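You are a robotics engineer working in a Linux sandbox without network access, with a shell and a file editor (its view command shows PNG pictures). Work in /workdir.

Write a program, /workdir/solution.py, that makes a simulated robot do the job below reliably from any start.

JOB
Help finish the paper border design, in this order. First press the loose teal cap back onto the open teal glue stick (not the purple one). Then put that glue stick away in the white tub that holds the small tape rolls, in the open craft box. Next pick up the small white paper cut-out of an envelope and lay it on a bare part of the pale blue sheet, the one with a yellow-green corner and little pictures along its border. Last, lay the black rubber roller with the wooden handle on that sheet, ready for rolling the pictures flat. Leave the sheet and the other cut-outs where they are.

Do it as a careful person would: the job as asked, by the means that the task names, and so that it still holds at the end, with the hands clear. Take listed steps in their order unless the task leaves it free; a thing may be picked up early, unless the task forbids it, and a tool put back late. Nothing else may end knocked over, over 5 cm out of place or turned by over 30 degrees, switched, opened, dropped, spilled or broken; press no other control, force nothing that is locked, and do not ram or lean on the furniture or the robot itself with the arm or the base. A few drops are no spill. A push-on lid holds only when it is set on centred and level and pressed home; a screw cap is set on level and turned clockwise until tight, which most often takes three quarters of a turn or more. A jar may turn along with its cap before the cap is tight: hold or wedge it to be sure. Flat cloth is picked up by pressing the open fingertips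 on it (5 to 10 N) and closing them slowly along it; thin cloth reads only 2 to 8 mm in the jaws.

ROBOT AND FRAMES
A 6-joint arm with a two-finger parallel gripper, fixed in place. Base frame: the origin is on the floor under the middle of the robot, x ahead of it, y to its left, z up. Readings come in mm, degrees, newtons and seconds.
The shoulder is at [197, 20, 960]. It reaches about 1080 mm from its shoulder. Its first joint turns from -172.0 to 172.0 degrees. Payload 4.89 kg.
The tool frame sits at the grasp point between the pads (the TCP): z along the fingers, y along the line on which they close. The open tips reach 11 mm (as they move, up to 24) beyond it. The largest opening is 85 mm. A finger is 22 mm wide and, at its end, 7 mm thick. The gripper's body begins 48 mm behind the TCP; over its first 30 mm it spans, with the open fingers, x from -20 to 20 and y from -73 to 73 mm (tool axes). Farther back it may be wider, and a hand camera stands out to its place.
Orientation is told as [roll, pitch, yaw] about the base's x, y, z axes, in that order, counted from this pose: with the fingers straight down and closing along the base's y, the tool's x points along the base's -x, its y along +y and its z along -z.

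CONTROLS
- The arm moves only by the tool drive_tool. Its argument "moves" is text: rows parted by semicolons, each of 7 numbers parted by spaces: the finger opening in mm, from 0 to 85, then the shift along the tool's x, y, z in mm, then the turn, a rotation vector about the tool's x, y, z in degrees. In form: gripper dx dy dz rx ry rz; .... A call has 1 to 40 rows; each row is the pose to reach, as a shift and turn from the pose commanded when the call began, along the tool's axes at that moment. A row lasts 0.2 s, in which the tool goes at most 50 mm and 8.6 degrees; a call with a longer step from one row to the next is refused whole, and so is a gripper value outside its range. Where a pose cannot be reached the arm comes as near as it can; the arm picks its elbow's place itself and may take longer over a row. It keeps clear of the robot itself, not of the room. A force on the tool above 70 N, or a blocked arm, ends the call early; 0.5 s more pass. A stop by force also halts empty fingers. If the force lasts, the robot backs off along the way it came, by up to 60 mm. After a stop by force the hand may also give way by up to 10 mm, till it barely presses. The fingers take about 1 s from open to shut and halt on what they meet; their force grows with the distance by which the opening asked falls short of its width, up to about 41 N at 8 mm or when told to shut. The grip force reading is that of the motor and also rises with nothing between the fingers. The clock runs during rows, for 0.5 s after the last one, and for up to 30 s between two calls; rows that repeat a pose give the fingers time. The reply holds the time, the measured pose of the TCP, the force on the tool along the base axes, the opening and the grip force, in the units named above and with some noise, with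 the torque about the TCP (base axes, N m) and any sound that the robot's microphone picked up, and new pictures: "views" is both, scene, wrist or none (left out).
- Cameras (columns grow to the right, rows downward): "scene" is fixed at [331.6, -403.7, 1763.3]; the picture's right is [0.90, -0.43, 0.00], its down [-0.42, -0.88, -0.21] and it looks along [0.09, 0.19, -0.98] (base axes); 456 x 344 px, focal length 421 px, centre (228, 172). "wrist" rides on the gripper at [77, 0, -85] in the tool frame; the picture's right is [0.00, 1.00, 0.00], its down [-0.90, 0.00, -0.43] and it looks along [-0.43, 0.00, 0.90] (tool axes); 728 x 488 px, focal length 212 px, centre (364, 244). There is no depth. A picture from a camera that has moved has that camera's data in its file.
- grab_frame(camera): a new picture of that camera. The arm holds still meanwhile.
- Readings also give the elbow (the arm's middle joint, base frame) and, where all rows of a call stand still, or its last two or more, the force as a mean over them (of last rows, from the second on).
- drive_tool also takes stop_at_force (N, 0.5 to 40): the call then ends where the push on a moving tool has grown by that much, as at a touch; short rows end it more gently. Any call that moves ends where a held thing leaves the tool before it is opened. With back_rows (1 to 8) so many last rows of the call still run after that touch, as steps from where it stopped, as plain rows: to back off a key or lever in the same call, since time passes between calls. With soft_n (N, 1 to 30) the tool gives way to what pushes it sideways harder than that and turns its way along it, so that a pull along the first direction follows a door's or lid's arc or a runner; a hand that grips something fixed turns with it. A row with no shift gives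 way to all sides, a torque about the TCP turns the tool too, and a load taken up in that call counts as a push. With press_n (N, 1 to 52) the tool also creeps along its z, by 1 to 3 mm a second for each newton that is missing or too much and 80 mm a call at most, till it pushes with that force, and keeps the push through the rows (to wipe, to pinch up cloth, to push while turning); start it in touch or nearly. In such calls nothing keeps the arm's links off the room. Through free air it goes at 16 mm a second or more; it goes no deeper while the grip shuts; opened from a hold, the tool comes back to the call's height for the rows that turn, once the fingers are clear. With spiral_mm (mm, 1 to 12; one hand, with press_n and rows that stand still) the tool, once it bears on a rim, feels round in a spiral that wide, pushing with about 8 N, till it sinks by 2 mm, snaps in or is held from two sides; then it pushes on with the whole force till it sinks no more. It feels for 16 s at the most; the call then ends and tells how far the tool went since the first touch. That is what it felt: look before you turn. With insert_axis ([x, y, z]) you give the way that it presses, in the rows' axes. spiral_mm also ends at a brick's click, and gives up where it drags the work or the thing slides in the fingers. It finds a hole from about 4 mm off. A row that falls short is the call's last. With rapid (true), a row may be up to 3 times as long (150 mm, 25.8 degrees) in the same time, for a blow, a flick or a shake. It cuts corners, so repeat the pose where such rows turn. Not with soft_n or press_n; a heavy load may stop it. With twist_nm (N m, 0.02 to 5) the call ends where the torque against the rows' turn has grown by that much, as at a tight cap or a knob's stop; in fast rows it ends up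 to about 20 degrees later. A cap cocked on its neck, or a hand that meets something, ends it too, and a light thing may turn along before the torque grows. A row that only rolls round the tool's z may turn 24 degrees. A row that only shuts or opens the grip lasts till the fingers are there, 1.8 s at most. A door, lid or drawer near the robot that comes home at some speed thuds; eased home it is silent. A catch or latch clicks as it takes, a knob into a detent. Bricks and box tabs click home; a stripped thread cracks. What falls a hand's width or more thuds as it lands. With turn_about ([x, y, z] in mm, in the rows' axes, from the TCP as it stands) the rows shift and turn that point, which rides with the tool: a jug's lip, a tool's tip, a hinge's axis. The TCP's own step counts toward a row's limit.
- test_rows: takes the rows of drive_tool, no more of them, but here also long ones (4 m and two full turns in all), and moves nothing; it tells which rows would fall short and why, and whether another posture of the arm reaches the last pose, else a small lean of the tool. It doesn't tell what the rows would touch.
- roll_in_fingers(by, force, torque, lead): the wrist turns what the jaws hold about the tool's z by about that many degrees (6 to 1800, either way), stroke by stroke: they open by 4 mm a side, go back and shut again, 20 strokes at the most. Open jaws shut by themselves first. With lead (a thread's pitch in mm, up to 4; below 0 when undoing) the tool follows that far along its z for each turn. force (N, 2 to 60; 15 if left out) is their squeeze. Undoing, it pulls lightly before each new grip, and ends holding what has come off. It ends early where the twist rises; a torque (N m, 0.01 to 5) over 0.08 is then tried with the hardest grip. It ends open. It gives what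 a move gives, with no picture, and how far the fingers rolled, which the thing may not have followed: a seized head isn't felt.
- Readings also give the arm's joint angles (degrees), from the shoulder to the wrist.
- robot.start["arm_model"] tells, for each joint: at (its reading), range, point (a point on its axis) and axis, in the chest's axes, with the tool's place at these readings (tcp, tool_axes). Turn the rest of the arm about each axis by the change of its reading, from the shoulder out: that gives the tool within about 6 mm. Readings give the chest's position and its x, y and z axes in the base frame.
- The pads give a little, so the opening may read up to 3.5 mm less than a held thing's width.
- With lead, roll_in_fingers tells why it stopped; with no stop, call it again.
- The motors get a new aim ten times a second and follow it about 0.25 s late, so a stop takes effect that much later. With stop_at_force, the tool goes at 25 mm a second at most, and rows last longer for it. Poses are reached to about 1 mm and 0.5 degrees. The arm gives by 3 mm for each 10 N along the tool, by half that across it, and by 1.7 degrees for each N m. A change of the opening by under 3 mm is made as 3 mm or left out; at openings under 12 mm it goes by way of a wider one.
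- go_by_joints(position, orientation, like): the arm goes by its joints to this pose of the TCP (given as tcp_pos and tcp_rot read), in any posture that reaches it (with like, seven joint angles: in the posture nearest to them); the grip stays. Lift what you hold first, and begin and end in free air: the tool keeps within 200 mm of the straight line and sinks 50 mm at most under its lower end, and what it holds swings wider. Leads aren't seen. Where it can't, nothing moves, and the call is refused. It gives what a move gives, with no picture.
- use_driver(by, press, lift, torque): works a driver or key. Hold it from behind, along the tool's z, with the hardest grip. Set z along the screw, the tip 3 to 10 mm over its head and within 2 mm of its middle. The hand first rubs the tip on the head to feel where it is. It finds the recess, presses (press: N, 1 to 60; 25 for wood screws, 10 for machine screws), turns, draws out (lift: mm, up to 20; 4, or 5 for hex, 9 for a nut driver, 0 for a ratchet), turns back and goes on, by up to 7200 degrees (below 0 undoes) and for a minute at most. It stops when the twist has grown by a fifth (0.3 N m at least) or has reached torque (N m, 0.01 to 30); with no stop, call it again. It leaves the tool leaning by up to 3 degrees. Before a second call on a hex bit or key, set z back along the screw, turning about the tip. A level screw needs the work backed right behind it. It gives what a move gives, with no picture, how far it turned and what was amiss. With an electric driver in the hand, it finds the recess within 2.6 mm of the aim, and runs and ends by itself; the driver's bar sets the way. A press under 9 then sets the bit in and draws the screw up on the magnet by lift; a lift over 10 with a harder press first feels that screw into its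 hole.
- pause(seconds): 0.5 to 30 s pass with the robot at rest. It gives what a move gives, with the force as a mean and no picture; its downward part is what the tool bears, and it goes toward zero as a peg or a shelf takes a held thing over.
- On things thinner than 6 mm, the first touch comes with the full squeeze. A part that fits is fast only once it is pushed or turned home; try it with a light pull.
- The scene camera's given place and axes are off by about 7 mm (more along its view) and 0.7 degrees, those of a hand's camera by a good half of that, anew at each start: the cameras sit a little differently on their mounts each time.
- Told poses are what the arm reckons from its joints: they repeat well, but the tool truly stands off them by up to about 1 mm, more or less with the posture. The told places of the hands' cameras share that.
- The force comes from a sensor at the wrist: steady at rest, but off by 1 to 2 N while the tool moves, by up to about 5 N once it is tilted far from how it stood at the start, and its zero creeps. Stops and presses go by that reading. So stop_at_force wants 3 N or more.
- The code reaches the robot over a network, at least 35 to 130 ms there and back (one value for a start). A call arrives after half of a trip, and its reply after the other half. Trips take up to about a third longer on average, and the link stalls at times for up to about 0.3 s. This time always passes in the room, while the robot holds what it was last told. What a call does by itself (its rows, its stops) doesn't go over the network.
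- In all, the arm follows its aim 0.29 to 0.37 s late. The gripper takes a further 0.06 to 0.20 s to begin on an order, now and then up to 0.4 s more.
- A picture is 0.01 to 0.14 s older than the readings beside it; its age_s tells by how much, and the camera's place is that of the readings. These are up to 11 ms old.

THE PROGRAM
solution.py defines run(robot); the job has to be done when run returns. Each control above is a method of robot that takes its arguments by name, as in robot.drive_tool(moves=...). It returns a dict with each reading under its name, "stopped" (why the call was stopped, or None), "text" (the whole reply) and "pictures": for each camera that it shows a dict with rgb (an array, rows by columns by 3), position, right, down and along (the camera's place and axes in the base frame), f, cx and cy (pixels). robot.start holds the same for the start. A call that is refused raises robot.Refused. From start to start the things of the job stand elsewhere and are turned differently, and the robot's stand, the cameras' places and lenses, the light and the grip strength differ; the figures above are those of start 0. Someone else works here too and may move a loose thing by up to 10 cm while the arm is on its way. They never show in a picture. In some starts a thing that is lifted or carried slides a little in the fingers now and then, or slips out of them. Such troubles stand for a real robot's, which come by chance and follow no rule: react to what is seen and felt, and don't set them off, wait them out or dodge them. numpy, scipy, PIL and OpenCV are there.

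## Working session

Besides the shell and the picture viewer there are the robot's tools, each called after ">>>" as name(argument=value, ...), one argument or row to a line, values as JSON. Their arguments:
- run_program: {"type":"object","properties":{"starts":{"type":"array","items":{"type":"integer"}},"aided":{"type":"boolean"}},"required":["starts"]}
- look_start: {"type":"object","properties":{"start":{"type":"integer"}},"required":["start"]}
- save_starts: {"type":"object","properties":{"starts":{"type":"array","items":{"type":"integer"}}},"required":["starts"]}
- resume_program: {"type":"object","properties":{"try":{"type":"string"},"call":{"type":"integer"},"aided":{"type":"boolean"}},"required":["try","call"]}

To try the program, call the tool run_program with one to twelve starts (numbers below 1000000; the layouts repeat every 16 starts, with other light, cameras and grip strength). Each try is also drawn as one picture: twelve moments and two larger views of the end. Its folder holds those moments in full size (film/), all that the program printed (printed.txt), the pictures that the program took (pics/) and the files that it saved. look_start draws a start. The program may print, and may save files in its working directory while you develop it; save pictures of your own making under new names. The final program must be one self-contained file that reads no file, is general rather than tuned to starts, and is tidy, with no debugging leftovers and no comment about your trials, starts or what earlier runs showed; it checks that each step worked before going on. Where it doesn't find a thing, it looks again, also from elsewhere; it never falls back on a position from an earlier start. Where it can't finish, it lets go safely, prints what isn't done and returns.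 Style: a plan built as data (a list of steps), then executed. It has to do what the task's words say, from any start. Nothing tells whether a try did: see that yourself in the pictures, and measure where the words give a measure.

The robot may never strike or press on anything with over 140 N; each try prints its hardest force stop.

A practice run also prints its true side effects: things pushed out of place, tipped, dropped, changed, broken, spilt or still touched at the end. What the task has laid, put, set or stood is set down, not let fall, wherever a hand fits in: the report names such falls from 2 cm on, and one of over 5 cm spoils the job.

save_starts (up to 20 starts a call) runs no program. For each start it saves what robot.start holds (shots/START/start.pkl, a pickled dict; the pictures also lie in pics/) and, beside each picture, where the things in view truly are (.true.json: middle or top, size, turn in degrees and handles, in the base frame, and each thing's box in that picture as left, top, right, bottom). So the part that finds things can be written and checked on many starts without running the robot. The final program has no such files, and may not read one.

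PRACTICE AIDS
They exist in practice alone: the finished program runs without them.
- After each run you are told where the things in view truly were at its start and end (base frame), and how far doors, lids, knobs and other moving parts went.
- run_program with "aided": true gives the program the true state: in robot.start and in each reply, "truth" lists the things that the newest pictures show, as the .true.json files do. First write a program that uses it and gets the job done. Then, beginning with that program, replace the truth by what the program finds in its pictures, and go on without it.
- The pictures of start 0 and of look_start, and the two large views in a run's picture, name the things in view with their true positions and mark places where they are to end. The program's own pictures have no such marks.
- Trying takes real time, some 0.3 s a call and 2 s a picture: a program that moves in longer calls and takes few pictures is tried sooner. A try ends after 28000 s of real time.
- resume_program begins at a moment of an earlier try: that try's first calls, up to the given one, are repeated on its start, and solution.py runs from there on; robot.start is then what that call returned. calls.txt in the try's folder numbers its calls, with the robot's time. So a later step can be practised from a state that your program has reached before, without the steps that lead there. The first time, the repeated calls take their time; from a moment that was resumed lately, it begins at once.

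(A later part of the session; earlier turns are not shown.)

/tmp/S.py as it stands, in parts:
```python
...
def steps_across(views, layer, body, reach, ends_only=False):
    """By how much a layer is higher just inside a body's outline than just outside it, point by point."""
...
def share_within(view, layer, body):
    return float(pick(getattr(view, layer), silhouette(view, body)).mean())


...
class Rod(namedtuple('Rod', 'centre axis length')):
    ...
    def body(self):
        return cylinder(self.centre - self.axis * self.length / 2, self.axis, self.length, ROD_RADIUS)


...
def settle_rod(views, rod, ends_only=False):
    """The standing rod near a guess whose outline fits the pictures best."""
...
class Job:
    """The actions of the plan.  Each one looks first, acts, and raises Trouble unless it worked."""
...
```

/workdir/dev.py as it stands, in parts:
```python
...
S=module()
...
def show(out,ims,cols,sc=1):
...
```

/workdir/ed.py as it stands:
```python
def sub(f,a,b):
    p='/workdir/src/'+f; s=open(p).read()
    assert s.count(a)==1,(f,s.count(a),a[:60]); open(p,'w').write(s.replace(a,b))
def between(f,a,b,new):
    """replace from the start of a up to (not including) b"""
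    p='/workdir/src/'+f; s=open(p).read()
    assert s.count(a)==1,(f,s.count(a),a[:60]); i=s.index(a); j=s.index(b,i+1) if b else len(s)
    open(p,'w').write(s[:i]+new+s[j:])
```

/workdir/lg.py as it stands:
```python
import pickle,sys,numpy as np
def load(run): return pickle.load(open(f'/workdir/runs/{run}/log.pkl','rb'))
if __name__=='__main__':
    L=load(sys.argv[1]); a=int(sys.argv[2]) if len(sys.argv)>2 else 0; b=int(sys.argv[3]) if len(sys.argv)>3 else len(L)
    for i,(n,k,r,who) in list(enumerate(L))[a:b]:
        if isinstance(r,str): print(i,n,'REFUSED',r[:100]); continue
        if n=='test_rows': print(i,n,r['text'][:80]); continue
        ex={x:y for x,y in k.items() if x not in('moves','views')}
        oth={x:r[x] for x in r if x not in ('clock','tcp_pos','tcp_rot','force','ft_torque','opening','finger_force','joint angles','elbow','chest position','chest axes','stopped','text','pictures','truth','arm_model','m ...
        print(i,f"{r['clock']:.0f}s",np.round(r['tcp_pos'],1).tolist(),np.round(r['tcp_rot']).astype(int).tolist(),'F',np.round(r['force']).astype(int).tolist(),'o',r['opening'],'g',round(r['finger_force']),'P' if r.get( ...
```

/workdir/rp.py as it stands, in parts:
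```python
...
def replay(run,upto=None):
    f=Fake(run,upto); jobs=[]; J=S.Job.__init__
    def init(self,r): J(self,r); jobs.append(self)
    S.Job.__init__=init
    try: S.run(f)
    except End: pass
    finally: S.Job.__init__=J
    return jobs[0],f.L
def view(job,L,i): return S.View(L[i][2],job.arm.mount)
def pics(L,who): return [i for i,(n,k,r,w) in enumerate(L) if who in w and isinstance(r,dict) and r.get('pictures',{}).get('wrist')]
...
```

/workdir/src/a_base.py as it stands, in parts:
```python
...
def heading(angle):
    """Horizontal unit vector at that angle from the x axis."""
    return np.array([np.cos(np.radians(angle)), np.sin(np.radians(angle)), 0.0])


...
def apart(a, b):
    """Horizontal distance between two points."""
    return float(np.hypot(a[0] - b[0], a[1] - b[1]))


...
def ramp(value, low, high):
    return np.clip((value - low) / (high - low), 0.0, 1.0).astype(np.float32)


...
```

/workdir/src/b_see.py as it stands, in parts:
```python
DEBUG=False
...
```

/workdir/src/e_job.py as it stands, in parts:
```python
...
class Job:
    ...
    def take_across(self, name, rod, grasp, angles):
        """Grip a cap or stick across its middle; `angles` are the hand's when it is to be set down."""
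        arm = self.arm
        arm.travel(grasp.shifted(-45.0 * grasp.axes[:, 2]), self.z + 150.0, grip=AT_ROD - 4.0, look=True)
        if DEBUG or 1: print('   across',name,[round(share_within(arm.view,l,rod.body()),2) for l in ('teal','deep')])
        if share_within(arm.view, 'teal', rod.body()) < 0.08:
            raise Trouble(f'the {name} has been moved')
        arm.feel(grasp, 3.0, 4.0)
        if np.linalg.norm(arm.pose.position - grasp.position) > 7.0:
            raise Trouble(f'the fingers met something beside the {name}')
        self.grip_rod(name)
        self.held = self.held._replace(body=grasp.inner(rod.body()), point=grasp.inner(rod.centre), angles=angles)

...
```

View /workdir/v/a.png

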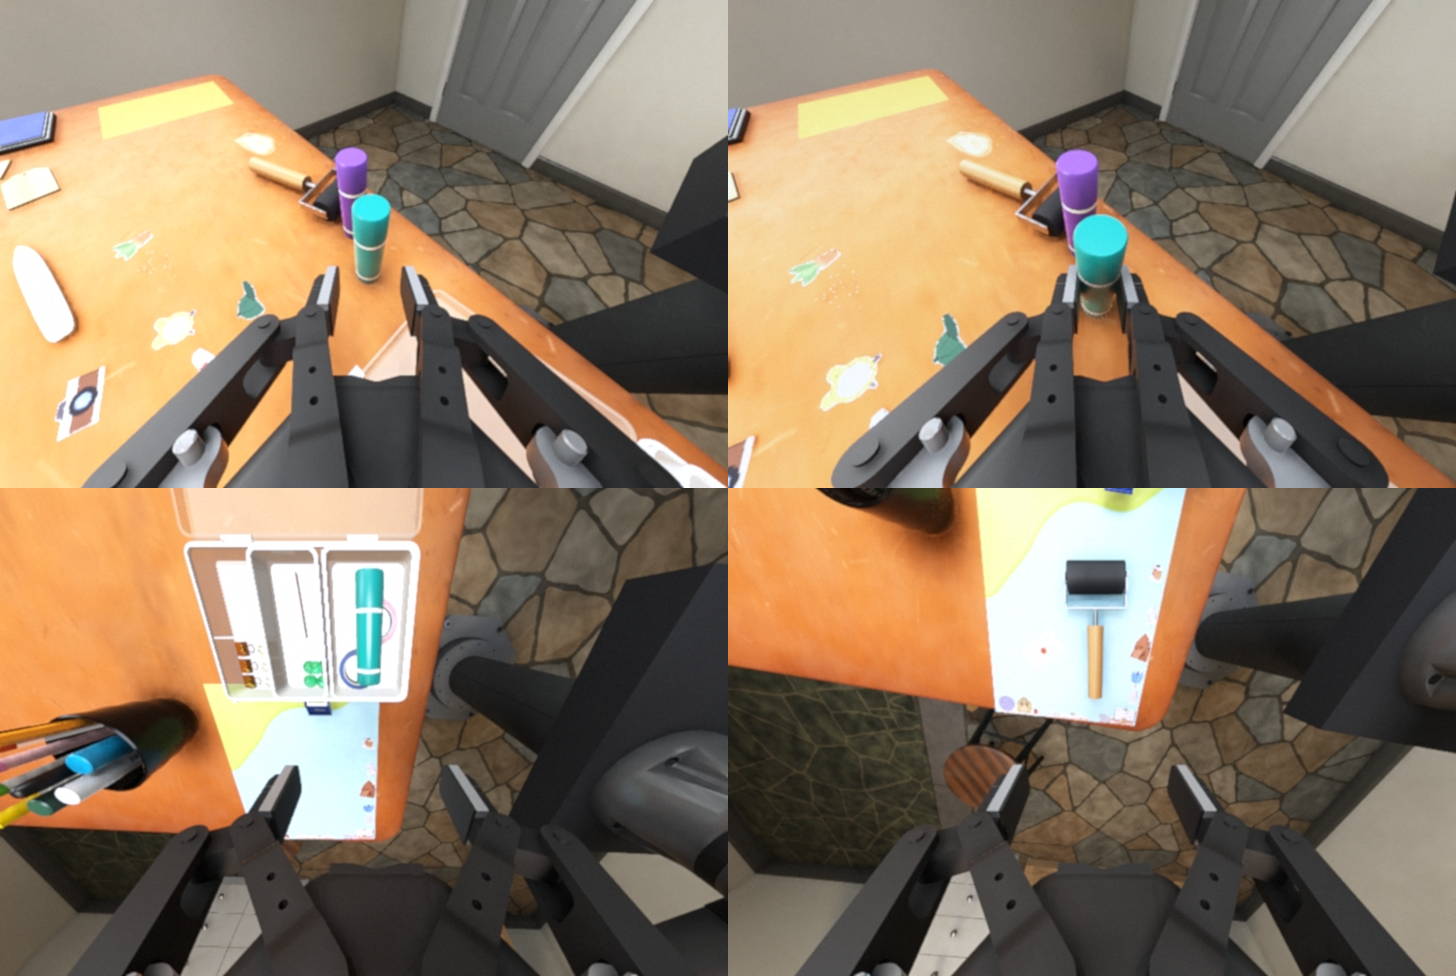

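```bash
cd /workdir && cat src/b_see.py
```

```text
DEBUG=False
# ---------------------------------------------------------------- fitting shapes to pictures

def outline(view, body, count=72):
    """Evenly spaced pixels on the outline of a convex body, and the outward normals there."""
    pixels = view.project(body)
    corners = pixels[cv2.convexHull(pixels.astype(np.float32), returnPoints=False)[:, 0]]
    sides = np.roll(corners, -1, 0) - corners
    lengths = np.linalg.norm(sides, axis=1) + 1e-9
    ends = np.cumsum(lengths)
    along = (np.arange(count) + 0.5) / count * ends[-1]
    side = np.searchsorted(ends, along)
    directions = sides[side] / lengths[side, None]
    return corners[side] + directions * (along - ends[side] + lengths[side])[:, None], directions[:, ::-1] * [1, -1]


def steps_across(views, layer, body, reach, ends_only=False):
    """By how much a layer is higher just inside a body's outline than just outside it, point by point."""
    steps = [np.zeros(0 if views else 1)]
    for view in views:
        pixels, normals = outline(view, body)
        if ends_only:
            pixels, normals = (part[np.abs(normals[:, 1]) > 0.7] for part in (pixels, normals))
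        inside, outside = pick(getattr(view, layer), [pixels - reach * normals, pixels + reach * normals])
        steps.append(inside - outside)
    return np.concatenate(steps)


def contrast(views, layer, body, reach, ends_only=False):
    return float(steps_across(views, layer, body, reach, ends_only).mean())


def climb(score, start, steps, reaches=(3.0, 1.2)):
    """The parameters near `start` with the highest score(parameters, reach), from coarse to fine."""
    best, steps = np.array(start, float), np.array(steps, float)
    for reach in reaches:
        simplex = np.vstack([best, best + np.diag(steps * reach / reaches[0])])
        best = minimize(lambda values: -score(values, reach), best, method='Nelder-Mead',
                        options={'initial_simplex': simplex, 'xatol': 0.03, 'fatol': 1e-4, 'maxfev': 300}).x
    return best


def showing(views, points, most=4):
    """The nearest of the views that show all those points."""
    middle = np.mean(np.atleast_2d(points), 0)
    views = [view for view in views if view.shows(points).all()]
    return sorted(views, key=lambda view: np.linalg.norm(view.position - middle))[:most]


def silhouette(view, body):
    """Pixels spread over a body's silhouette."""
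    pixels = outline(view, body)[0]
    middle = pixels.mean(0)
    return middle + np.multiply.outer(np.linspace(0.25, 0.88, 8), pixels - middle)


def share_within(view, layer, body):
    return float(pick(getattr(view, layer), silhouette(view, body)).mean())


def rectangle(centre, angle, length, width, count=1):
    """Points along the border of a horizontal rectangle, `count` to a side."""
    corners = np.array([[1, 1], [-1, 1], [-1, -1], [1, -1], [1, 1]]) * [length / 2, width / 2]
    border = np.vstack([np.linspace(a, b, count, endpoint=False) for a, b in zip(corners, corners[1:])])
    return centre + border @ [heading(angle), heading(angle + 90)]


def mean_layer(views, layer, points):
    stack = overlay(views, layer, points)
    return np.nansum(stack, 0) / np.maximum(np.isfinite(stack).sum(0), 1)


# ---------------------------------------------------------------- the things

class Rod(namedtuple('Rod', 'centre axis length')):
    """The cap or the glue stick."""

    @property
    def standing(self):
        return abs(self.axis[2]) > 0.7

    def body(self):
        return cylinder(self.centre - self.axis * self.length / 2, self.axis, self.length, ROD_RADIUS)


Flat = namedtuple('Flat', 'centre angle')


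class Tub(namedtuple('Tub', 'centre angle')):
    """`centre` is the middle of its floor."""

    def holds(self, point):
        along, across = np.abs(np.array([heading(self.angle), heading(self.angle + 90)]) @ (point - self.centre))
        return along < TUB_LENGTH / 2 - 8.0 and across < TUB_WIDTH / 2 - 8.0


class Roller(namedtuple('Roller', 'drum angle')):
    """`drum` is the middle of the drum; `angle` is the heading from there to the handle."""

    def spine(self, distance):
        sag = (DRUM_RADIUS - HANDLE_RADIUS) / HANDLE_END
        return self.drum + np.multiply.outer(distance, heading(self.angle) - sag * UP)

    def drum_body(self):
        axle = heading(self.angle + 90)
        return cylinder(self.drum - axle * DRUM_LENGTH / 2, axle, DRUM_LENGTH, DRUM_RADIUS)

    def handle_body(self):
        start, end = self.spine(HANDLE_START), self.spine(HANDLE_END)
        return cylinder(start, (end - start) / np.linalg.norm(end - start), HANDLE_END - HANDLE_START, HANDLE_RADIUS)

    def footprint(self):
        """Points round the frame and the handle, on the surface that the roller lies on."""
        def part(start, end, width, count):
            middle = at_height(self.spine((start + end) / 2), self.drum[2] - DRUM_RADIUS)
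            return rectangle(middle, self.angle, end - start, width, count)

        return np.vstack([part(-DRUM_RADIUS, CROSSBAR, FRAME_WIDTH, 3), part(CROSSBAR, HANDLE_END, 2 * HANDLE_RADIUS, 4)])


def find_rods(views, grid, z, length, least, rises=(0.0,)):
    """Caps, open sticks or capped sticks, by their length; the best fit first.

    They are sought on the plane at z and, free to lean, at about each of the other `rises` above it.
    """
    found = []
    for rise, standing in itertools.product(rises, (True, False)):
        level = z + rise + (length / 2 if standing else ROD_RADIUS)

        def rod(values):
            x, y, angle, up, slope = np.append(values, np.zeros(5 - len(values)))
            axis = UP if standing else np.cos(np.radians(slope)) * heading(angle) + np.sin(np.radians(slope)) * UP
            return Rod(np.array([x, y, level + up]), axis, length)

        likely = blur(mean_layer(views, 'teal', grid.points(level)), 7.0 / grid.step)
        for cell in peaks(likely, 30.0 / grid.step, 0.06, 3 if rise else 6):
            place = grid.place(cell)
            near = showing(views, at_height(place, level))

            def score(values, reach):
                return np.tanh(steps_across(near, 'tint', rod(values).body(), reach) / 0.15).mean()

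            if standing:
                starts = Grid.around(place, 12.0, 6.0).points(0.0).reshape(-1, 3)[:, :2]
            else:
                starts = [[*(place + shift * length * heading(angle)[:2]), angle]
                          for angle in range(0, 180, 15) for shift in (-0.3, -0.15, 0.0, 0.15, 0.3)]
            start = max(starts, key=lambda values: score(values, 4.0))
            if rise:
                start = np.append(start, np.zeros((4 if standing else 5) - len(start)))
            values = climb(score, start, [4.0, 4.0, 8.0, 6.0, 8.0][:len(start)], (4.0, 1.5))
            best = rod(values)
            if near and (not rise or best.body()[:, 2].min() > z + 4.0 or best.axis[2] % 1.0 > 0.15):
                fit = likeness(near, best)
                found.append((fit * (1.0 + score(values, 1.5)) * (0.95 if rise else 1.0), fit, best))
    if DEBUG: print([(round(float(m),2),round(float(f),2),r.centre.round().tolist(),r.axis.round(2).tolist()) for m,f,r in sorted(found,key=lambda e:-e[0])[:4]])
    return [rod for _, fit, rod in sorted(found, key=lambda entry: -entry[0]) if fit > least]


def likeness(views, rod):
    """From 0 to 1: the rod's outline is there, it is teal, and its top is white only if it is the open stick."""
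    body = rod.body()

    def most(layer):
        return max(share_within(view, layer, body) for view in views)

    fit = ramp(steps_across(views, 'tint', body, 1.5), 0.02, 0.07).mean()
    if rod.length == CAP_HEIGHT:
        colour = max(ramp(most('aqua'), 0.05, 0.2), rod.standing * hollowness(views, rod), 0.3)
        return float(fit * ramp(most('deep'), 0.3, 0.7) * colour)
    if rod.standing:
        top = circle(rod.centre + rod.length / 2 * UP, 5.0)[None]
        if rod.length == STICK_HEIGHT:
            fit *= np.median([view.sample(view.white, top).mean() for view in views]) ** 2
        else:
            fit *= max(view.sample(view.teal, top).mean() for view in views)
    return float(fit * ramp(most('teal'), 0.03, 0.15))


def hollowness(views, cap):
    """From 0 to 1: the top of a standing cap shows a teal rim round a darker inside."""
    inside, rim = (circle(cap.centre + cap.length / 2 * UP, radius)[None] for radius in (6.0, ROD_RADIUS - 0.6))
    return max(ramp(np.median(view.sample(view.light, rim)) - np.median(view.sample(view.light, inside)), 0.15, 0.45)
               * ramp(np.median(view.sample(view.coolness, rim)), 0.0, 0.08) for view in views)


def turned_right_way(views, rod):
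    """The rod with its axis toward the end that belongs on top: the stick's white neck, or the cap's closed end."""
    def neck(axis):
        return sum(view.sample(view.white, circle(rod.centre + (rod.length / 2 - 8.0) * axis, 4.0, axis)[None]).mean()
                   for view in views)

    def closed(axis):
        end = rod.centre + rod.length / 2 * axis
        facing = [axis @ (view.position - end) / np.linalg.norm(view.position - end) for view in views]
        view = views[np.argmax(facing)]
        green = view.channels[1]
        darkest = np.percentile(view.sample(green, [circle(end, radius, axis) for radius in (3.0, 6.0, 9.0)]), 15)
        return darkest / np.percentile(pick(green, silhouette(view, rod.body())), 90) if max(facing) > 0.15 else 0.55

    if rod.length == CAPPED_HEIGHT or rod.length == STICK_HEIGHT and rod.standing:
        return rod
    if DEBUG: print('   ends',[round(float((closed if rod.length == CAP_HEIGHT else neck)(a)),2) for a in (rod.axis,-rod.axis)])
    return rod._replace(axis=max((rod.axis, -rod.axis), key=closed if rod.length == CAP_HEIGHT else neck))


def centre_of_neck(view, guess):
    """The middle of the rings that the open stick's top shows from above; None if there are none."""
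    turn = np.radians(np.arange(0, 360, 6))
    spokes = np.stack([np.cos(turn), np.sin(turn), 0 * turn], -1) * np.arange(6.0, 14.5, 0.5)[:, None, None]

    def profile(place):
        return view.sample(view.blue, at_height(place, guess[2]) + spokes)

    def symmetry(place, _reach=None):
        return float((np.diff(profile(place).mean(1)) ** 2).sum())

    start = max(Grid.around(guess, 8.0, 1.0).points(0.0).reshape(-1, 3)[:, :2], key=symmetry)
    place = climb(lambda values, reach: 100 * symmetry(values), start, [0.5, 0.5], (1.0,))
    slopes = np.diff(profile(place), axis=0)
    round_enough = symmetry(place) > 0.55 * (slopes ** 2).mean(1).sum()
    white = np.median(view.sample(view.pallor, at_height(place, guess[2]) + 0.5 * spokes))
    return at_height(place, guess[2]) if round_enough and 0.75 < white < 1.15 else None


def find_rings(views, grid, z, layer, sign, least, count):
    """Middles of tape rolls: rings on which sign * layer is higher than inside and outside them."""
    plan = blur(sign * mean_layer(views, layer, grid.points(z + ROLL_TOP)), 1.0 / grid.step)
    spokes = []
    for angle in range(0, 360, 15):
        inner, ring, outer = (ndimage.shift(plan, -radius / grid.step * heading(angle)[:2], order=1, mode='nearest')
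                              for radius in (ROLL_RADIUS - 12, ROLL_RADIUS - 3, ROLL_RADIUS + 4))
        spokes.append(ring - np.maximum(inner, outer))
    score = blur(np.sort(spokes, 0)[4:14].mean(0), 1.0 / grid.step)
    return [at_height(grid.place(cell), z + ROLL_TOP) for cell in peaks(score, 36.0 / grid.step, least, count)]


def find_tub(views, near, z):
    """The tub round the tape rolls that lie near that point, or None."""
    rings = find_rings(views, Grid.around(near, 100.0, 1.0), z, 'light', -1.0, 0.03, 5)
    if not rings:
        return None
    grid = Grid.around(rings[0], 130.0, 1.0)
    plan = blur(mean_layer(views, 'light', grid.points(z + TUB_RIM)), 0.7)

    def rims(centres, angle):
        outer, rim, inner = (rectangle(np.zeros(3), angle, TUB_LENGTH - less, TUB_WIDTH - less, 14)
                             for less in (-4.0, 3.0, 10.0))
        outer, rim, inner = (grid.read(plan, centres[:, None] + border) for border in (outer, rim, inner))
        return (np.tanh((rim - inner) / 0.15) + np.tanh((rim - outer) / 0.15)).mean(1)

    play = np.array([TUB_LENGTH, TUB_WIDTH]) / 2 - ROLL_RADIUS + 1.0
    offsets = Grid(-play, play, 1.5).points(0.0).reshape(-1, 3)[:, :2]
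    starts = []
    for angle in np.arange(0.0, 180.0, 2.0):
        centres = rings[0] + offsets @ [heading(angle), heading(angle + 90)]
        starts.append([*centres[rims(centres, angle).argmax(), :2], angle])

    def score(values, _reach=None):
        return rims(at_height(values, 0.0)[None], values[2])[0]

    values = climb(score, max(starts, key=score), [1.0, 1.0, 1.0], (1.0,))
    if DEBUG: print('   rim',score(values))
    return Tub(at_height(values, z + TUB_FLOOR), values[2]) if score(values) > 0.35 else None


def find_envelope(views, grid, z, on_table=True):
    """A white rectangle of the envelope's size with a red seal in its middle, or None."""
    points = grid.points(z + 0.5)
    redness = -ranked(overlay(views, 'coolness', points), 0.25, -1.0)
    band = disc(14.0 / grid.step)
    cv2.circle(band, (len(band) // 2,) * 2, int(round(7.0 / grid.step)), 0, -1)
    seal = blur(redness, 1.5 / grid.step) - cv2.dilate(blur(np.abs(redness), 1.5 / grid.step), band)
    best, best_fit = None, 0.0
    for cell in peaks(seal, 12.0 / grid.step, 0.02, 8):
        dot = at_height(grid.place(cell), z + 0.5)
        near = showing(views, dot, 3)

        def border(values, less=0.0):
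            return rectangle(at_height(values, dot[2]), values[2], ENVELOPE_LENGTH - less, ENVELOPE_WIDTH - less, 8)

        def score(values, reach):
            return contrast(near, 'blue', border(values), reach)

        values = max(([*dot[:2], angle] for angle in range(0, 180, 6)), key=lambda start: score(start, 2.0))
        if on_table:
            values = climb(score, values, [1.5, 1.5, 4.0], (2.0, 1.2))
        paper = np.abs(grid.read(redness, border(values, 10.0))).max() < 0.16
        inside, outside = (mean_layer(near or views, 'blue', border(values, less)[None]) for less in (7.0, -7.0))
        edge = np.percentile(inside - outside, 25) - 0.05 if on_table else 1.0
        if DEBUG and paper: print('    env',dot.round(),round(float(seal[cell]),2),round(float(edge),2),round(apart(values,dot),1))
        if near and paper and apart(values, dot) < 4.0 and seal[cell] * edge > best_fit:
            best, best_fit = Flat(at_height(values, z), values[2]), seal[cell] * edge
    return best


def find_roller(views, grid, z, allowed=True):
    """A black drum with a wire frame and a wooden handle on one side, or None."""
    level = z + DRUM_RADIUS
    black = ranked(overlay(views, 'black', grid.points(level)), 0.3, 0.0)
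    likely = blur(black, 10.0 / grid.step) - 0.8 * blur(black, 35.0 / grid.step)
    best, best_fit = None, 0.03
    for cell in peaks(likely * allowed, 35.0 / grid.step, 0.15, 8):
        place = at_height(grid.place(cell), level)
        near = showing(views, place, 3)

        def roller(values):
            return Roller(at_height(values, level), values[2])

        def frame(values):
            """How much the shiny crossbar stands out, lighter or darker than its surroundings."""
            across = np.outer(np.linspace(-30.0, 30.0, 15), heading(values[2] + 90))
            lines = roller(values).spine(CROSSBAR + np.array([-5.0, 0.0, 5.0]))[:, None] + across
            marks = []
            for view in near:
                before, wire, after = np.moveaxis([view.sample(layer, lines) for layer in (view.blue, view.unred)], 1, 0)
                marks.append(np.percentile(wire - np.maximum(before, after), 30, axis=1).max())
            return float(np.mean(marks))

        def drum(values, reach):
            return contrast(near, 'unred', roller(values).drum_body(), reach)

        def whole(values, reach):
            handle, seen = roller(values).handle_body(), showing(near, roller(values).spine(HANDLE_START + 25.0))
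            on_table = 2 * contrast(seen, 'coolness', handle, reach) + 0.5 * contrast(seen, 'blue', handle, reach)
            return drum(values, reach) + max(frame(values) + on_table, -contrast(seen, 'pallor', handle, reach))

        if not near:
            continue
        start = max(([*place[:2], angle] for angle in range(0, 180, 10)), key=lambda values: drum(values, 4.0))
        start = climb(drum, start, [5.0, 5.0, 8.0], (5.0, 2.0))
        starts = [start + [*heading(start[2])[:2] * shift, turn] for turn in (0, 180) for shift in (-8, -4, 0, 4, 8)]
        values = climb(whole, max(starts, key=lambda values: whole(values, 2.5)), [2.0, 2.0, 4.0], (2.5, 1.5))
        core = rectangle(at_height(values, level), values[2], 12.0, 44.0, 5)
        seen = showing(near, roller(values).spine(HANDLE_START + 25.0))
        mark = max(frame(values), -contrast(seen, 'pallor', roller(values).handle_body(), 2.5) - 0.1)
        fit = mark * max(drum(values, 2.5), 0.0) * mean_layer(near, 'dark', core[None]).mean() * 4
        if DEBUG: print('    rol',values.round(),round(frame(values),2),round(drum(values,2.5),2),round(float(fit),3))
        if fit > best_fit:
            best, best_fit = roller(values), fit
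    return best


def find_edge(view, point, normal):
    """A point and the outward heading of the table's edge near a guess of them; None if it is not seen."""
    along, across = np.arange(-70.0, 71.0, 4.0), np.arange(-16.0, 16.1, 0.5)
    points = point + along[:, None, None] * heading(normal + 90) + across[:, None] * heading(normal)
    red, _, blue = (view.sample(channel, points) for channel in view.channels)
    drop = -np.gradient(blur(red - blue, 1.0), axis=1)
    clean = view.shows(points).all(1) & (drop.max(1) > 0.5 * np.median(drop.max(1)))
    along, offset = along[clean], across[drop.argmax(1)][clean]
    if len(along) < 12:
        return None
    line = least_squares(lambda v: v[0] + v[1] * along - offset, [np.median(offset), 0.0], loss='cauchy', f_scale=0.7)
    if np.median(np.abs(line.fun)) > 1.0:
        return None
    return Flat(point + line.x[0] * heading(normal), normal - np.degrees(np.arctan(line.x[1])))


def settle_rod(views, rod, ends_only=False):
    """The standing rod near a guess whose outline fits the pictures best."""
    def moved(values):
        return rod._replace(centre=at_height(values, rod.centre[2]))

    return moved(climb(lambda values, reach: contrast(views, 'unred', moved(values).body(), reach, ends_only),
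                       rod.centre[:2], [2.0, 2.0], (3.0, 1.2)))


def end_offsets(view, body):
    """By how many pixels the two ends of a held thing lie lower in the picture than those of `body`."""
    pixels, normals = outline(view, body, 160)
    shifts = np.arange(-16.0, 16.1, 0.25)
    offsets = []
    for end in (normals[:, 1] < -0.75, normals[:, 1] > 0.75):
        places = pixels[end] + shifts[:, None, None] * [0.0, 1.0]
        inside, outside = (np.array([pick(channel, places + side * normals[end]) for channel in view.channels])
                           for side in (-1.2, 1.2))
        was_teal = (pick(view.coolness, places - 3.0 * normals[end]) > -0.02).mean(1)
        offsets.append(shifts[(np.linalg.norm(outside - inside, axis=0).mean(1) * was_teal).argmax()])
    return np.array(offsets)


# ---------------------------------------------------------------- the table

def largest_part(mask):
    labels, count = ndimage.label(mask)
    return labels == 1 + np.argmax(ndimage.sum_labels(mask, labels, np.arange(1, max(count, 1) + 1)))


class Table(namedtuple('Table', 'edge depth sides')):
    """`edge` is a point of the edge that faces the robot, with its outward heading."""

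    def beyond(self, points):
        """How far points lie outside that edge."""
        return (np.asarray(points) - self.edge.centre)[..., :2] @ heading(self.edge.angle)[:2]

    def inside(self, points):
        """How far points lie from the nearest of the table's edges."""
        across, beyond = (points - self.edge.centre) @ heading(self.edge.angle + 90), self.beyond(points)
        return np.minimum.reduce([-beyond, beyond + self.depth, across - self.sides[0], self.sides[1] - across])

    def holds(self, points, margin):
        return self.inside(points) > margin


def find_table(views, z):
    grid = Grid.under(views, 2.0)
    warm = ranked(overlay(views, 'warmth', grid.points(z)), 0.4, 0.0) > 0.62
    surface = largest_part(opened(warm, 7))
    places = grid.points(z)[surface & (cv2.erode(np.uint8(surface), disc(1), borderValue=0) == 0)]
    if len(places) < 200:
        raise Trouble('the table is not in view')

    def straight(angle):
        level = places @ heading(angle)
        faces_robot = FIRST_AXIS @ heading(angle)[:2] > level.max() + 100.0
        return faces_robot * np.exp((level - level.max()) / 5.0).sum()

    angle = max(np.arange(0.0, 360.0, 0.25), key=straight)
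    level, across = places @ heading(angle), places @ heading(angle + 90)
    return Table(Flat(at_height(level.max() * heading(angle), z), angle), np.ptp(level), (across.min(), across.max()))


class Chart:
    """What a set of views shows on the table: what lies on it and what stands tall on it."""

    def __init__(self, views, table, z, grid=None):
        self.views, self.table, self.z, self.grid = views, table, z, grid or Grid.under(views, 2.0)
        points = self.grid.points(z)
        self.top, inner = table.holds(points, -6.0), table.holds(points, 8.0)
        # Glare and overexposure only make wood paler, so the least pale view of a spot is the truest.
        self.pallor = ranked(overlay(views, 'pallor', points), 0.0, 2.0)
        unseen = self.pallor > 1.9
        wood = self.pallor < np.percentile(self.pallor[inner & ~unseen], 25) + 0.21
        wood &= ranked(overlay(views, 'black', points), 0.5, 1.0) < 0.5
        wood &= ranked(overlay(views, 'coolness', points), 0.0, 0.0) < -0.05
        scraps = cv2.morphologyEx(np.minimum(self.pallor, 1.0), cv2.MORPH_TOPHAT, disc(20)) > 0.1
        self.clutter = inner & (cv2.morphologyEx(np.uint8(scraps | ~wood), cv2.MORPH_OPEN, np.ones((2, 2))) > 0)

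    def column(self, layer, heights):
        """For each cell, the mean of a layer above it, by the views that see it against the table."""
        means = []
        for height in heights:
            points = self.grid.points(self.z + height)[::2, ::2]
            stack = overlay(self.views, layer, points, 70.0)
            stack[[~self.table.holds(view.locate(view.project(points), self.z), 0.0) for view in self.views]] = np.nan
            means.append(np.nansum(stack, 0) / np.maximum(np.isfinite(stack).sum(0), 1.5))
        return blur(cv2.resize(np.mean(means, 0), self.grid.shape[::-1]), 1.5) * self.top

    @cached_property
    def towers(self):
        """The cup of pens, and anything as large, dark and high."""
        core = cv2.morphologyEx(self.column('deep', (40.0, 65.0, 90.0)), cv2.MORPH_OPEN, disc(11))
        return grown(core > np.clip(0.85 * core.max(), 0.3, 0.55), 6)

    @cached_property
    def tall(self):
        """The towers and the other glue stick."""
        return self.towers | grown(self.column('purple', (20.0, 40.0, 60.0, 80.0)) > 0.5, 3)

    def distance(self, mask):
        """Distance of each cell from a mask; negative inside it."""
        outside, inside = (cv2.distanceTransform(np.uint8(part), cv2.DIST_L2, 5) for part in (~mask, mask))
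        return np.clip(outside - inside, -250.0, 250.0) * self.grid.step

    def covered(self, points, margin):
        """The cells within a margin of the convex hull of some points."""
        hull = cv2.convexHull(np.int32(np.round(self.grid.cell(points)[:, ::-1])))
        mask = cv2.fillConvexPoly(np.zeros(self.grid.shape, np.uint8), hull, 1)
        return grown(mask, margin / self.grid.step)

    def bare_sheet(self):
        """The cells of the bare part of the pale sheet that has a yellow-green corner, or None."""
        points = self.grid.points(self.z)
        detail = []
        for view in self.views:
            plan = view.sample(np.log(view.channels).transpose(1, 2, 0).copy(), points)
            edges = np.abs(blur(plan, 0.8) - blur(plan, 2.5)).max(-1)
            detail.append(np.where(view.shows(points), edges, np.nan))
        plain = ranked(np.array(detail), 0.5, 1.0) < 0.025
        pale = plain & (self.pallor > 0.82) & (self.pallor < 1.25) & self.top
        lime = ranked(overlay(self.views, 'lime', points), 0.5, 0.0) > 0.5
        labels, count = ndimage.label(opened(pale, 9))
        best, best_fit = None, 0.0
        for part in (labels == label for label in range(1, count + 1)):
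            distance = self.distance(part)
            corner = min((lime & (distance < 20.0)).sum(), 150)
            if distance.min() < -45.0 and corner > 30 and -distance.min() * corner > best_fit:
                best, best_fit = part, -distance.min() * corner
        return best
```

```bash
cd /workdir && cat src/a_base.py
```

```text
"""Cap the teal glue stick, put it in the tape tub, lay the envelope and the roller on the sheet.

Lengths are in mm and angles in degrees, in the robot's base frame.  All places come from the
wrist camera; the constants describe only the robot and the sizes of the things.
"""
import itertools
from collections import namedtuple
from functools import cached_property

import cv2
import numpy as np
from scipy import ndimage
from scipy.optimize import least_squares, minimize
from scipy.sparse import coo_matrix
from scipy.sparse.csgraph import dijkstra
from scipy.spatial.transform import Rotation

# The robot.
FIRST_AXIS = np.array([60.0, 0.0])
WRIST_OFFSET, WRIST_LINK, HAND_LENGTH = 133.3, 99.7, 242.0
STRETCH = 803.0           # longest usable distance from the shoulder to the first wrist joint
WRIST_RANGE = 165.0
CAMERA = np.array([77.0, 0.0, -85.0])
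CAMERA_AXES = Rotation.from_euler('zy', [90.0, -25.5], degrees=True).as_matrix()    # right, down, along
TIP = 24.0                # reach of the fingertips beyond the TCP with the jaws nearly shut
WIDE = 85.0
# Balls (x, y, z, radius) in the tool frame that cover the half-open fingers, and the hand with its camera.
FINGERS = np.array([[0, 29, 10, 14], [0, -29, 10, 14], [0, 47, -20, 14], [0, -47, -20, 14]], float)
HAND = np.array([[0, 50, -60, 25], [0, -50, -60, 25], [0, 0, -100, 42], [*CAMERA, 36]], float)
UP = np.array([0.0, 0.0, 1.0])

# The things.
ROD_RADIUS = 12.7         # of the glue stick and of its cap
CAP_HEIGHT, STICK_HEIGHT, CAPPED_HEIGHT = 28.0, 80.0, 96.0
TUB_LENGTH, TUB_WIDTH, TUB_RIM, TUB_FLOOR = 123.0, 73.0, 50.0, 7.0
ROLL_RADIUS, ROLL_TOP = 21.0, 22.0
ENVELOPE_LENGTH, ENVELOPE_WIDTH = 52.0, 34.0
DRUM_RADIUS, DRUM_LENGTH, FRAME_WIDTH = 16.0, 65.0, 70.0
CROSSBAR, HANDLE_START, HANDLE_END = 29.0, 47.0, 143.0    # distances from the drum's axle
HANDLE_RADIUS = 10.5


class Trouble(Exception):
    """An action did not give the result that it should have."""


# ---------------------------------------------------------------- geometry

def heading(angle):
    """Horizontal unit vector at that angle from the x axis."""
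    return np.array([np.cos(np.radians(angle)), np.sin(np.radians(angle)), 0.0])


def angle_of(vector):
    return float(np.degrees(np.arctan2(vector[1], vector[0])))


def wrap(angle, period=360.0):
    return (angle + period / 2) % period - period / 2


def at_height(point, z):
    return np.array([point[0], point[1], z], float)


def apart(a, b):
    """Horizontal distance between two points."""
    return float(np.hypot(a[0] - b[0], a[1] - b[1]))


def tool_axes(angles):
    """The tool's axes, as columns, for [roll, pitch, yaw]."""
    return Rotation.from_euler('xyz', angles, degrees=True).as_matrix() * [-1.0, 1.0, -1.0]


def radius_of(points):
    """Horizontal distance from the arm's first axis."""
    return np.linalg.norm(np.asarray(points)[..., :2] - FIRST_AXIS, axis=-1)


def swing(points):
    """Angle of the first joint when the upright tool stands at a point."""
    x, y = np.moveaxis(np.asarray(points)[..., :2] - FIRST_AXIS, -1, 0)
    return np.degrees(np.arctan2(y, x) - np.arcsin(WRIST_OFFSET / np.maximum(radius_of(points), 200.0)))


def outward(point):
    """Heading from the robot to the point."""
    return angle_of(np.asarray(point[:2]) - FIRST_AXIS)


def circle(centre, radius, axis=UP, count=32):
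    """Points of a circle about an axis."""
    first = np.cross(axis, UP if abs(axis[2]) < 0.9 else [1.0, 0.0, 0.0])
    first /= np.linalg.norm(first)
    turn = np.linspace(0, 2 * np.pi, count, endpoint=False)[:, None]
    return centre + radius * (np.cos(turn) * first + np.sin(turn) * np.cross(axis, first))


def cylinder(start, axis, length, radius):
    """Points of both rims of a cylinder."""
    rim = circle(start, radius, axis)
    return np.vstack([rim, rim + length * axis])


def disc(radius):
    size = 2 * int(round(radius)) + 1
    return cv2.getStructuringElement(cv2.MORPH_ELLIPSE, (size, size))


def opened(mask, radius):
    """A mask without the parts into which a disc of that many cells does not fit."""
    return cv2.morphologyEx(np.uint8(mask), cv2.MORPH_OPEN, disc(radius)) > 0


def grown(mask, radius):
    return cv2.dilate(np.uint8(mask), disc(radius)) > 0


def blur(image, sigma):
    return cv2.GaussianBlur(image.astype(np.float32), (0, 0), sigma)


def ramp(value, low, high):
    return np.clip((value - low) / (high - low), 0.0, 1.0).astype(np.float32)


def peaks(score, spacing, least, count):
    """Cells of the highest local maxima, best first."""
    score = score.astype(np.float32)
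    found = []
    while len(found) < count and score.max() > least:
        row, col = np.unravel_index(score.argmax(), score.shape)
        found.append((row, col))
        cv2.circle(score, (int(col), int(row)), int(spacing), float(least), -1)
    return found


class Grid:
    """A horizontal raster; rows run along x and columns along y."""

    def __init__(self, low, high, step):
        self.low, self.step = np.array(low[:2], float), float(step)
        self.shape = tuple(np.ceil((np.array(high[:2]) - self.low) / step).astype(int) + 1)

    @classmethod
    def around(cls, point, half, step):
        return cls(np.array(point[:2]) - half, np.array(point[:2]) + half, step)

    @classmethod
    def under(cls, views, step):
        nadirs = np.array([view.position for view in views])
        return cls(nadirs.min(0) - 300, nadirs.max(0) + 300, step)

    def points(self, z):
        cells = np.moveaxis(np.indices(self.shape), 0, -1)
        return np.dstack([self.place(cells), np.full(self.shape, z)])

    def place(self, cell):
        return self.low + self.step * np.asarray(cell, float)

    def cell(self, point):
        return (np.asarray(point, float)[..., :2] - self.low) / self.step

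    def read(self, layer, points):
        """Values of a layer at points; outside the raster, those of its border."""
        cells = np.moveaxis(np.atleast_2d(self.cell(points)), -1, 0)
        return ndimage.map_coordinates(layer.astype(np.float32), cells, order=1, mode='nearest')


# ---------------------------------------------------------------- pictures

class View:
    """A wrist picture.  `mount` is the shared correction (shift, turn) of the camera's pose on the hand."""

    def __init__(self, reply, mount):
        picture = reply['pictures']['wrist']
        self.rgb = np.asarray(picture['rgb'], np.uint8)
        self.focal = float(picture['f'])
        self.centre = np.array([picture['cx'], picture['cy']], float) - 0.5
        self.tcp, self.tool = np.array(reply['tcp_pos'], float), tool_axes(reply['tcp_rot'])
        self.mount = mount

    @property
    def position(self):
        return self.tcp + self.tool @ (CAMERA + self.mount[:3])

    @property
    def axes(self):
        return self.tool @ CAMERA_AXES @ Rotation.from_rotvec(self.mount[3:], degrees=True).as_matrix()

    def project(self, points):
        local = (np.asarray(points, float) - self.position) @ self.axes
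        return self.centre + self.focal * local[..., :2] / np.maximum(local[..., 2:], 1e-3)

    def locate(self, pixels, z):
        """The points at height z that those pixels show."""
        flat = (np.asarray(pixels, float) - self.centre) / self.focal
        rays = np.concatenate([flat, np.ones(flat.shape[:-1] + (1,))], -1) @ self.axes.T
        return self.position + rays * (z - self.position[2]) / np.minimum(rays[..., 2:], -1e-3)

    @cached_property
    def finger_row(self):
        """The first row of the picture that the fingers can reach."""
        return self.project(self.tcp + self.tool @ [16.0, 0.0, TIP])[1]

    def shows(self, points, slant=60.0):
        """Whether points are in the picture, clear of the fingers and not seen too slantwise."""
        pixels, ray = self.project(points), np.asarray(points, float) - self.position
        steep = np.hypot(ray[..., 0], ray[..., 1]) < -ray[..., 2] * np.tan(np.radians(slant))
        return (steep & (pixels[..., 0] > 1) & (pixels[..., 0] < self.rgb.shape[1] - 2)
                & (pixels[..., 1] > 1) & (pixels[..., 1] < self.finger_row))

    def sample(self, layer, points):
        """Values of a layer of this picture at an array (rows, columns, 3) of points."""
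        return pick(layer, self.project(points))

    @cached_property
    def channels(self):
        return np.moveaxis(blur(self.rgb, 0.6) + 4.0, -1, 0).copy()

    @cached_property
    def unred(self):
        """High on black and teal, low on wood and white."""
        return 1.0 - self.channels[0] / 255.0

    @cached_property
    def blue(self):
        """High on white, low on wood and on the floor."""
        return self.channels[2] / 255.0

    @cached_property
    def light(self):
        return np.log(self.channels[1])

    @cached_property
    def warmth(self):
        """Red minus blue: near 1 for the table top, much less for the floor."""
        excess = self.channels[0] - self.channels[2]
        return excess / max(float(np.percentile(excess[:int(self.finger_row)], 92)), 100.0)

    @cached_property
    def pallor(self):
        """Blue over green: about 0.5 for wood, about 1 for white and grey, more for blue and purple."""
        _, green, blue = self.channels
        return blue / green

    @cached_property
    def coolness(self):
        """Green against red: negative for wood, zero for white and black, positive for teal."""
        red, green, _ = self.channels
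        return (green - red) / (green + red)

    @cached_property
    def tint(self):
        """Sets the whole glue stick, white neck included, off against wood and against purple."""
        return np.minimum(self.coolness, 0.08)

    @cached_property
    def teal(self):
        vivid = np.maximum(ramp(self.coolness, 0.1, 0.2), ramp(self.coolness, 0.0, 0.12) * ramp(self.unred, 0.45, 0.6))
        return vivid * ramp(self.pallor, 0.5, 0.65) * ramp(self.pallor, 1.12, 1.04)

    @cached_property
    def aqua(self):
        """The cap's own hue, as against leaf green and against blue."""
        red, green, blue = self.channels
        hue = (blue - red) / np.maximum(green - red, 1.0)
        return ramp(self.coolness, 0.08, 0.16) * ramp(hue, 0.66, 0.78) * ramp(hue, 1.3, 1.15)

    @cached_property
    def white(self):
        return ramp(self.pallor, 0.65, 0.8) * ramp(self.coolness, 0.1, 0.05) * (1.0 - self.dark)

    @cached_property
    def navy(self):
        return ramp(self.pallor, 1.1, 1.3) * ramp(self.coolness, -0.03, 0.05)

    @cached_property
    def purple(self):
        return ramp(self.pallor, 1.1, 1.3) * ramp(self.coolness, 0.03, -0.03)

    @cached_property
    def lime(self):
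        return ramp(self.pallor, 0.8, 0.7) * ramp(self.coolness, -0.07, -0.03) * ramp(self.unred, 0.6, 0.45)

    @cached_property
    def dark(self):
        red = self.channels[0]
        return ramp(red / np.percentile(red[:int(self.finger_row)], 75), 0.7, 0.5)

    @cached_property
    def black(self):
        return self.dark * ramp(np.abs(self.coolness + 0.06), 0.26, 0.18) * ramp(self.pallor, 1.35, 1.2)

    @cached_property
    def deep(self):
        """Dark or strongly coloured: neither wood nor paper."""
        return np.maximum.reduce([self.dark, self.teal, ramp(self.pallor, 1.1, 1.25)])


def pick(layer, pixels):
    pixels = np.asarray(pixels, np.float32)
    return cv2.remap(layer, pixels[..., 0], pixels[..., 1], cv2.INTER_LINEAR, borderMode=cv2.BORDER_REPLICATE)


def overlay(views, layer, points, slant=60.0):
    """One layer of each view at those points, stacked; NaN where a view does not show them."""
    return np.array([np.where(view.shows(points, slant), view.sample(getattr(view, layer), points), np.nan)
                     for view in views], np.float32)


def ranked(stack, share, missing):
    """For each cell, the value at that share (0 lowest, 1 highest) among the views that show it."""
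    count = np.isfinite(stack).sum(0)
    index = np.round(share * np.maximum(count - 1, 0)).astype(int)
    value = np.take_along_axis(np.sort(stack, 0), index[None], 0)[0]
    return np.where(count > 0, value, missing).astype(np.float32)


# ---------------------------------------------------------------- camera calibration

def texture(view, points, sigma):
    """Contrast-normalised detail of a view on a plane, and where it is valid."""
    plan = view.sample(view.blue, points)
    detail = blur(plan, sigma / 5) - blur(plan, sigma)
    return detail / (np.sqrt(blur(detail ** 2, 2 * sigma)) + 0.024), view.shows(points, 55.0)


def find_table_height(views):
    """The height of the plane on which the pictures agree best."""
    nadirs = np.array([view.position for view in views])
    grid = Grid(nadirs.min(0) - 150, nadirs.max(0) + 250, 5.0)

    def agreement(z):
        plans = [texture(view, grid.points(z), 4.0) for view in views]
        pairs = [(a[seen_a & seen_b], b[seen_a & seen_b])
                 for (a, seen_a), (b, seen_b) in itertools.combinations(plans, 2)]
        a, b = (np.concatenate(side) for side in zip(*pairs))
        return a @ b / np.sqrt((a @ a) * (b @ b) + 1e3)

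    lowest = min(view.tcp[2] for view in views)
    rough = max(np.arange(lowest - 480, lowest - 150, 8.0), key=agreement)
    return max(rough + np.arange(-6.0, 7.0, 2.0), key=agreement)


def match_patches(views, z, step=1.25, half=18, search=8):
    """Pixels (i, j, in view i, in view j) that show the same marks on the plane at height z."""
    nadirs = np.array([view.position for view in views])
    grid = Grid(nadirs.min(0) - 200, nadirs.max(0) + 250, step)
    points, plans = grid.points(z), []
    for view in views:
        detail, seen = texture(view, points, 6.0)
        room = cv2.erode(seen.astype(np.uint8), np.ones((2 * (half + search) + 1,) * 2), borderValue=0)
        plans.append((detail, room, cv2.cornerMinEigenVal(detail, 11)))
    matches = []
    for i, j in itertools.combinations(range(len(views)), 2):
        (first, room_i, corners_i), (second, room_j, corners_j) = plans[i], plans[j]
        pairs = []
        for row, col in peaks(np.minimum(corners_i, corners_j) * (room_i & room_j), half, 0.002, 25):
            patch, area = (image[row - r:row + r + 1, col - r:col + r + 1]
                           for image, r in ((first, half), (second, half + search)))
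            score = cv2.matchTemplate(area, patch, cv2.TM_CCOEFF_NORMED)
            r, c = np.unravel_index(score.argmax(), score.shape)
            if score[r, c] > 0.8 and 0 < min(r, c) and max(r, c) < 2 * search:
                shift = [r + vertex(*score[r - 1:r + 2, c]) - search, c + vertex(*score[r, c - 1:c + 2]) - search]
                pairs.append([at_height(grid.place(np.add((row, col), d)), z) for d in (0.0, shift)])
        if pairs:
            pairs = np.array(pairs)
            matches.append((i, j, views[i].project(pairs[:, 0]), views[j].project(pairs[:, 1])))
    return matches


def vertex(before, middle, after):
    """Offset of the top of the parabola through three values."""
    return 0.5 * (before - after) / np.minimum(before - 2 * middle + after, -1e-9)


def calibrate(views, mount, z, z_known):
    """Fit the mount, in place, so that marks on the table coincide in all views; give the table's height."""
    spread = np.array([4.0, 4.0, 4.0, 0.6, 0.6, 0.6, 0.02 if z_known else 50.0])
    prior = np.append(np.zeros(6), z)
    for scale in (1.5, 0.4):
        matches = match_patches(views, z)

        def errors(values):
            mount[:] = values[:6]
            gaps = [(views[i].locate(a, values[6]) - views[j].locate(b, values[6]))[:, :2].ravel()
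                    for i, j, a, b in matches]
            gaps = np.concatenate(gaps + [np.zeros(1)]) / scale
            return np.concatenate([np.sign(gaps) * np.sqrt(np.log1p(gaps ** 2)), (values - prior) / spread])

        best = least_squares(errors, np.append(mount, z), x_scale=[1, 1, 1, 0.2, 0.2, 0.2, 1]).x
        mount[:], z = best[:6], best[6]
    return z
```

```bash
cd /workdir && cat > t_asl.py <<'E'
from rp import *
for run in ('025_start1','025_start2','025_start3','025_start0'):
    L=lg.load(run); i=pics(L,'take_across<take_aslant')[0]
    rods=[]; T=S.Job.take_across
    def ta(self,name,rod,g,a): rods.append((rod,g)); return T(self,name,rod,g,a)
    S.Job.take_across=ta
    job,L=replay(run,i); S.Job.take_across=T
    rod,g=rods[-1]; v=view(job,L,i)
    seen=S.settle_rod([v],rod); seen2=S.settle_rod([v],rod,True)
    print(run,rod.centre.round(1),(seen.centre-rod.centre).round(1),(seen2.centre-rod.centre).round(1))
    h=S.heading(g.angles[2]); s=S.heading(g.angles[2]+90)
    for nm,d in (('0',0*h),('+5',5*h),('+10',10*h),('+20',20*h),('+40',40*h),('-5',-5*h),('-10',-10*h),('-20',-20*h),('-40',-40*h),('s3',3*s),('s6',6*s),('s12',12*s)):
        r=rod._replace(centre=rod.centre+d); st=S.settle_rod([v],r)
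        print('  ',nm,round(S.share_within(v,'teal',r.body()),2),round(float(S.ramp(S.steps_across([v],'tint',r.body(),4.0),.02,.07).mean()),2),round(S.apart(st.centre,r.centre),1))
E
python3 t_asl.py 2>&1 | grep -v Done
```

```text
   across glue stick [0.76, 0.85]
025_start1 [ 437.9 -404.   796.9] [-0.4 -0.   0. ] [-0.1 -0.9  0. ]
   0 0.76 0.93 0.4
   +5 0.7 0.67 5.3
   +10 0.61 0.61 10.3
   +20 0.43 0.35 20.2
   +40 0.13 0.07 3.7
   -5 0.82 1.0 4.4
   -10 0.85 0.85 2.3
   -20 0.84 0.51 10.0
   -40 0.66 0.29 29.9
   s3 0.73 0.96 2.8
   s6 0.62 0.33 5.8
   s12 0.42 0.09 11.8
   across glue stick [0.7, 0.83]
025_start2 [ 535.  -456.1  798.4] [1.3 0.  0. ] [-0.9  0.1  0. ]
   0 0.7 0.97 1.3
   +5 0.6 0.63 4.1
   +10 0.49 0.51 9.0
   +20 0.26 0.29 19.0
   +40 0.04 0.05 47.4
   -5 0.78 0.94 6.2
   -10 0.81 0.82 2.8
   -20 0.81 0.69 12.7
   -40 0.63 0.26 4.3
   s3 0.64 0.7 2.7
   s6 0.54 0.35 7.0
   s12 0.35 0.09 13.0
   across glue stick [0.78, 0.85]
025_start3 [ 534.3 -355.   797.7] [1.4 0.1 0. ] [1.2 0.6 0. ]
   0 0.78 1.0 1.5
   +5 0.72 0.75 4.1
   +10 0.63 0.61 9.0
   +20 0.42 0.19 19.0
   +40 0.12 0.05 39.0
   -5 0.84 0.89 6.1
   -10 0.85 0.74 2.6
   -20 0.82 0.46 12.5
   -40 0.63 0.27 5.6
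   s3 0.69 0.48 4.2
   s6 0.57 0.16 7.1
   s12 0.35 0.07 13.1
   across glue stick [0.78, 0.88]
025_start0 [ 484.5 -355.2  797.4] [1.6 0.6 0. ] [ 1.9 -0.1  0. ]
   0 0.78 0.99 1.7
   +5 0.7 0.69 6.3
   +10 0.6 0.59 11.3
   +20 0.37 0.12 18.5
   +40 0.09 0.06 41.3
   -5 0.84 0.95 2.7
   -10 0.86 0.78 2.4
   -20 0.84 0.6 12.4
   -40 0.64 0.17 6.9
   s3 0.71 0.62 3.9
   s6 0.6 0.31 7.0
   s12 0.38 0.06 12.9
```

```bash
cd /workdir && cat > e1.py <<'E'
from ed import *
sub('src/b_see.py',"""def climb(score, start""","""def outlined(views, rod, reach):
    \"\"\"The share of a cap's or stick's outline that the pictures show.\"\"\"
    return float(ramp(steps_across(views, 'tint', rod.body(), reach), 0.02, 0.07).mean())


def climb(score, start""")
sub('src/b_see.py',"fit = ramp(steps_across(views, 'tint', body, 1.5), 0.02, 0.07).mean()","fit = outlined(views, rod, 1.5)")
sub('src/e_job.py',"""        if DEBUG or 1: print('   across',name,[round(share_within(arm.view,l,rod.body()),2) for l in ('teal','deep')])
        if share_within(arm.view, 'teal', rod.body()) < 0.08:""","""        if DEBUG or 1: print('   across',name,rod.centre.round(),rod.axis.round(1),[round(share_within(arm.view,l,rod.body()),2) for l in ('teal','deep')],[round(outlined([arm.view],rod,r),2) for r in (4.0,7.0)])
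        if outlined([arm.view], rod, 4.0) < 0.3:""")
E
python3 e1.py && python3 build.py dev_drop.py
```

```text
Traceback (most recent call last):
  File "/workdir/e1.py", line 2, in <module>
    sub('src/b_see.py',"""def climb(score, start""","""def outlined(views, rod, reach):
    ~~~^^^^^^^^^^^^^^^^^^^^^^^^^^^^^^^^^^^^^^^^^^^^^^^^^^^^^^^^^^^^^^^^^^^^^^^^^^^^^^^^
  File "/workdir/ed.py", line 2, in sub
    p='/workdir/src/'+f; s=open(p).read()
                           ~~~~^^^
FileNotFoundError: [Errno 2] No such file or directory: '/workdir/src/src/b_see.py'
```

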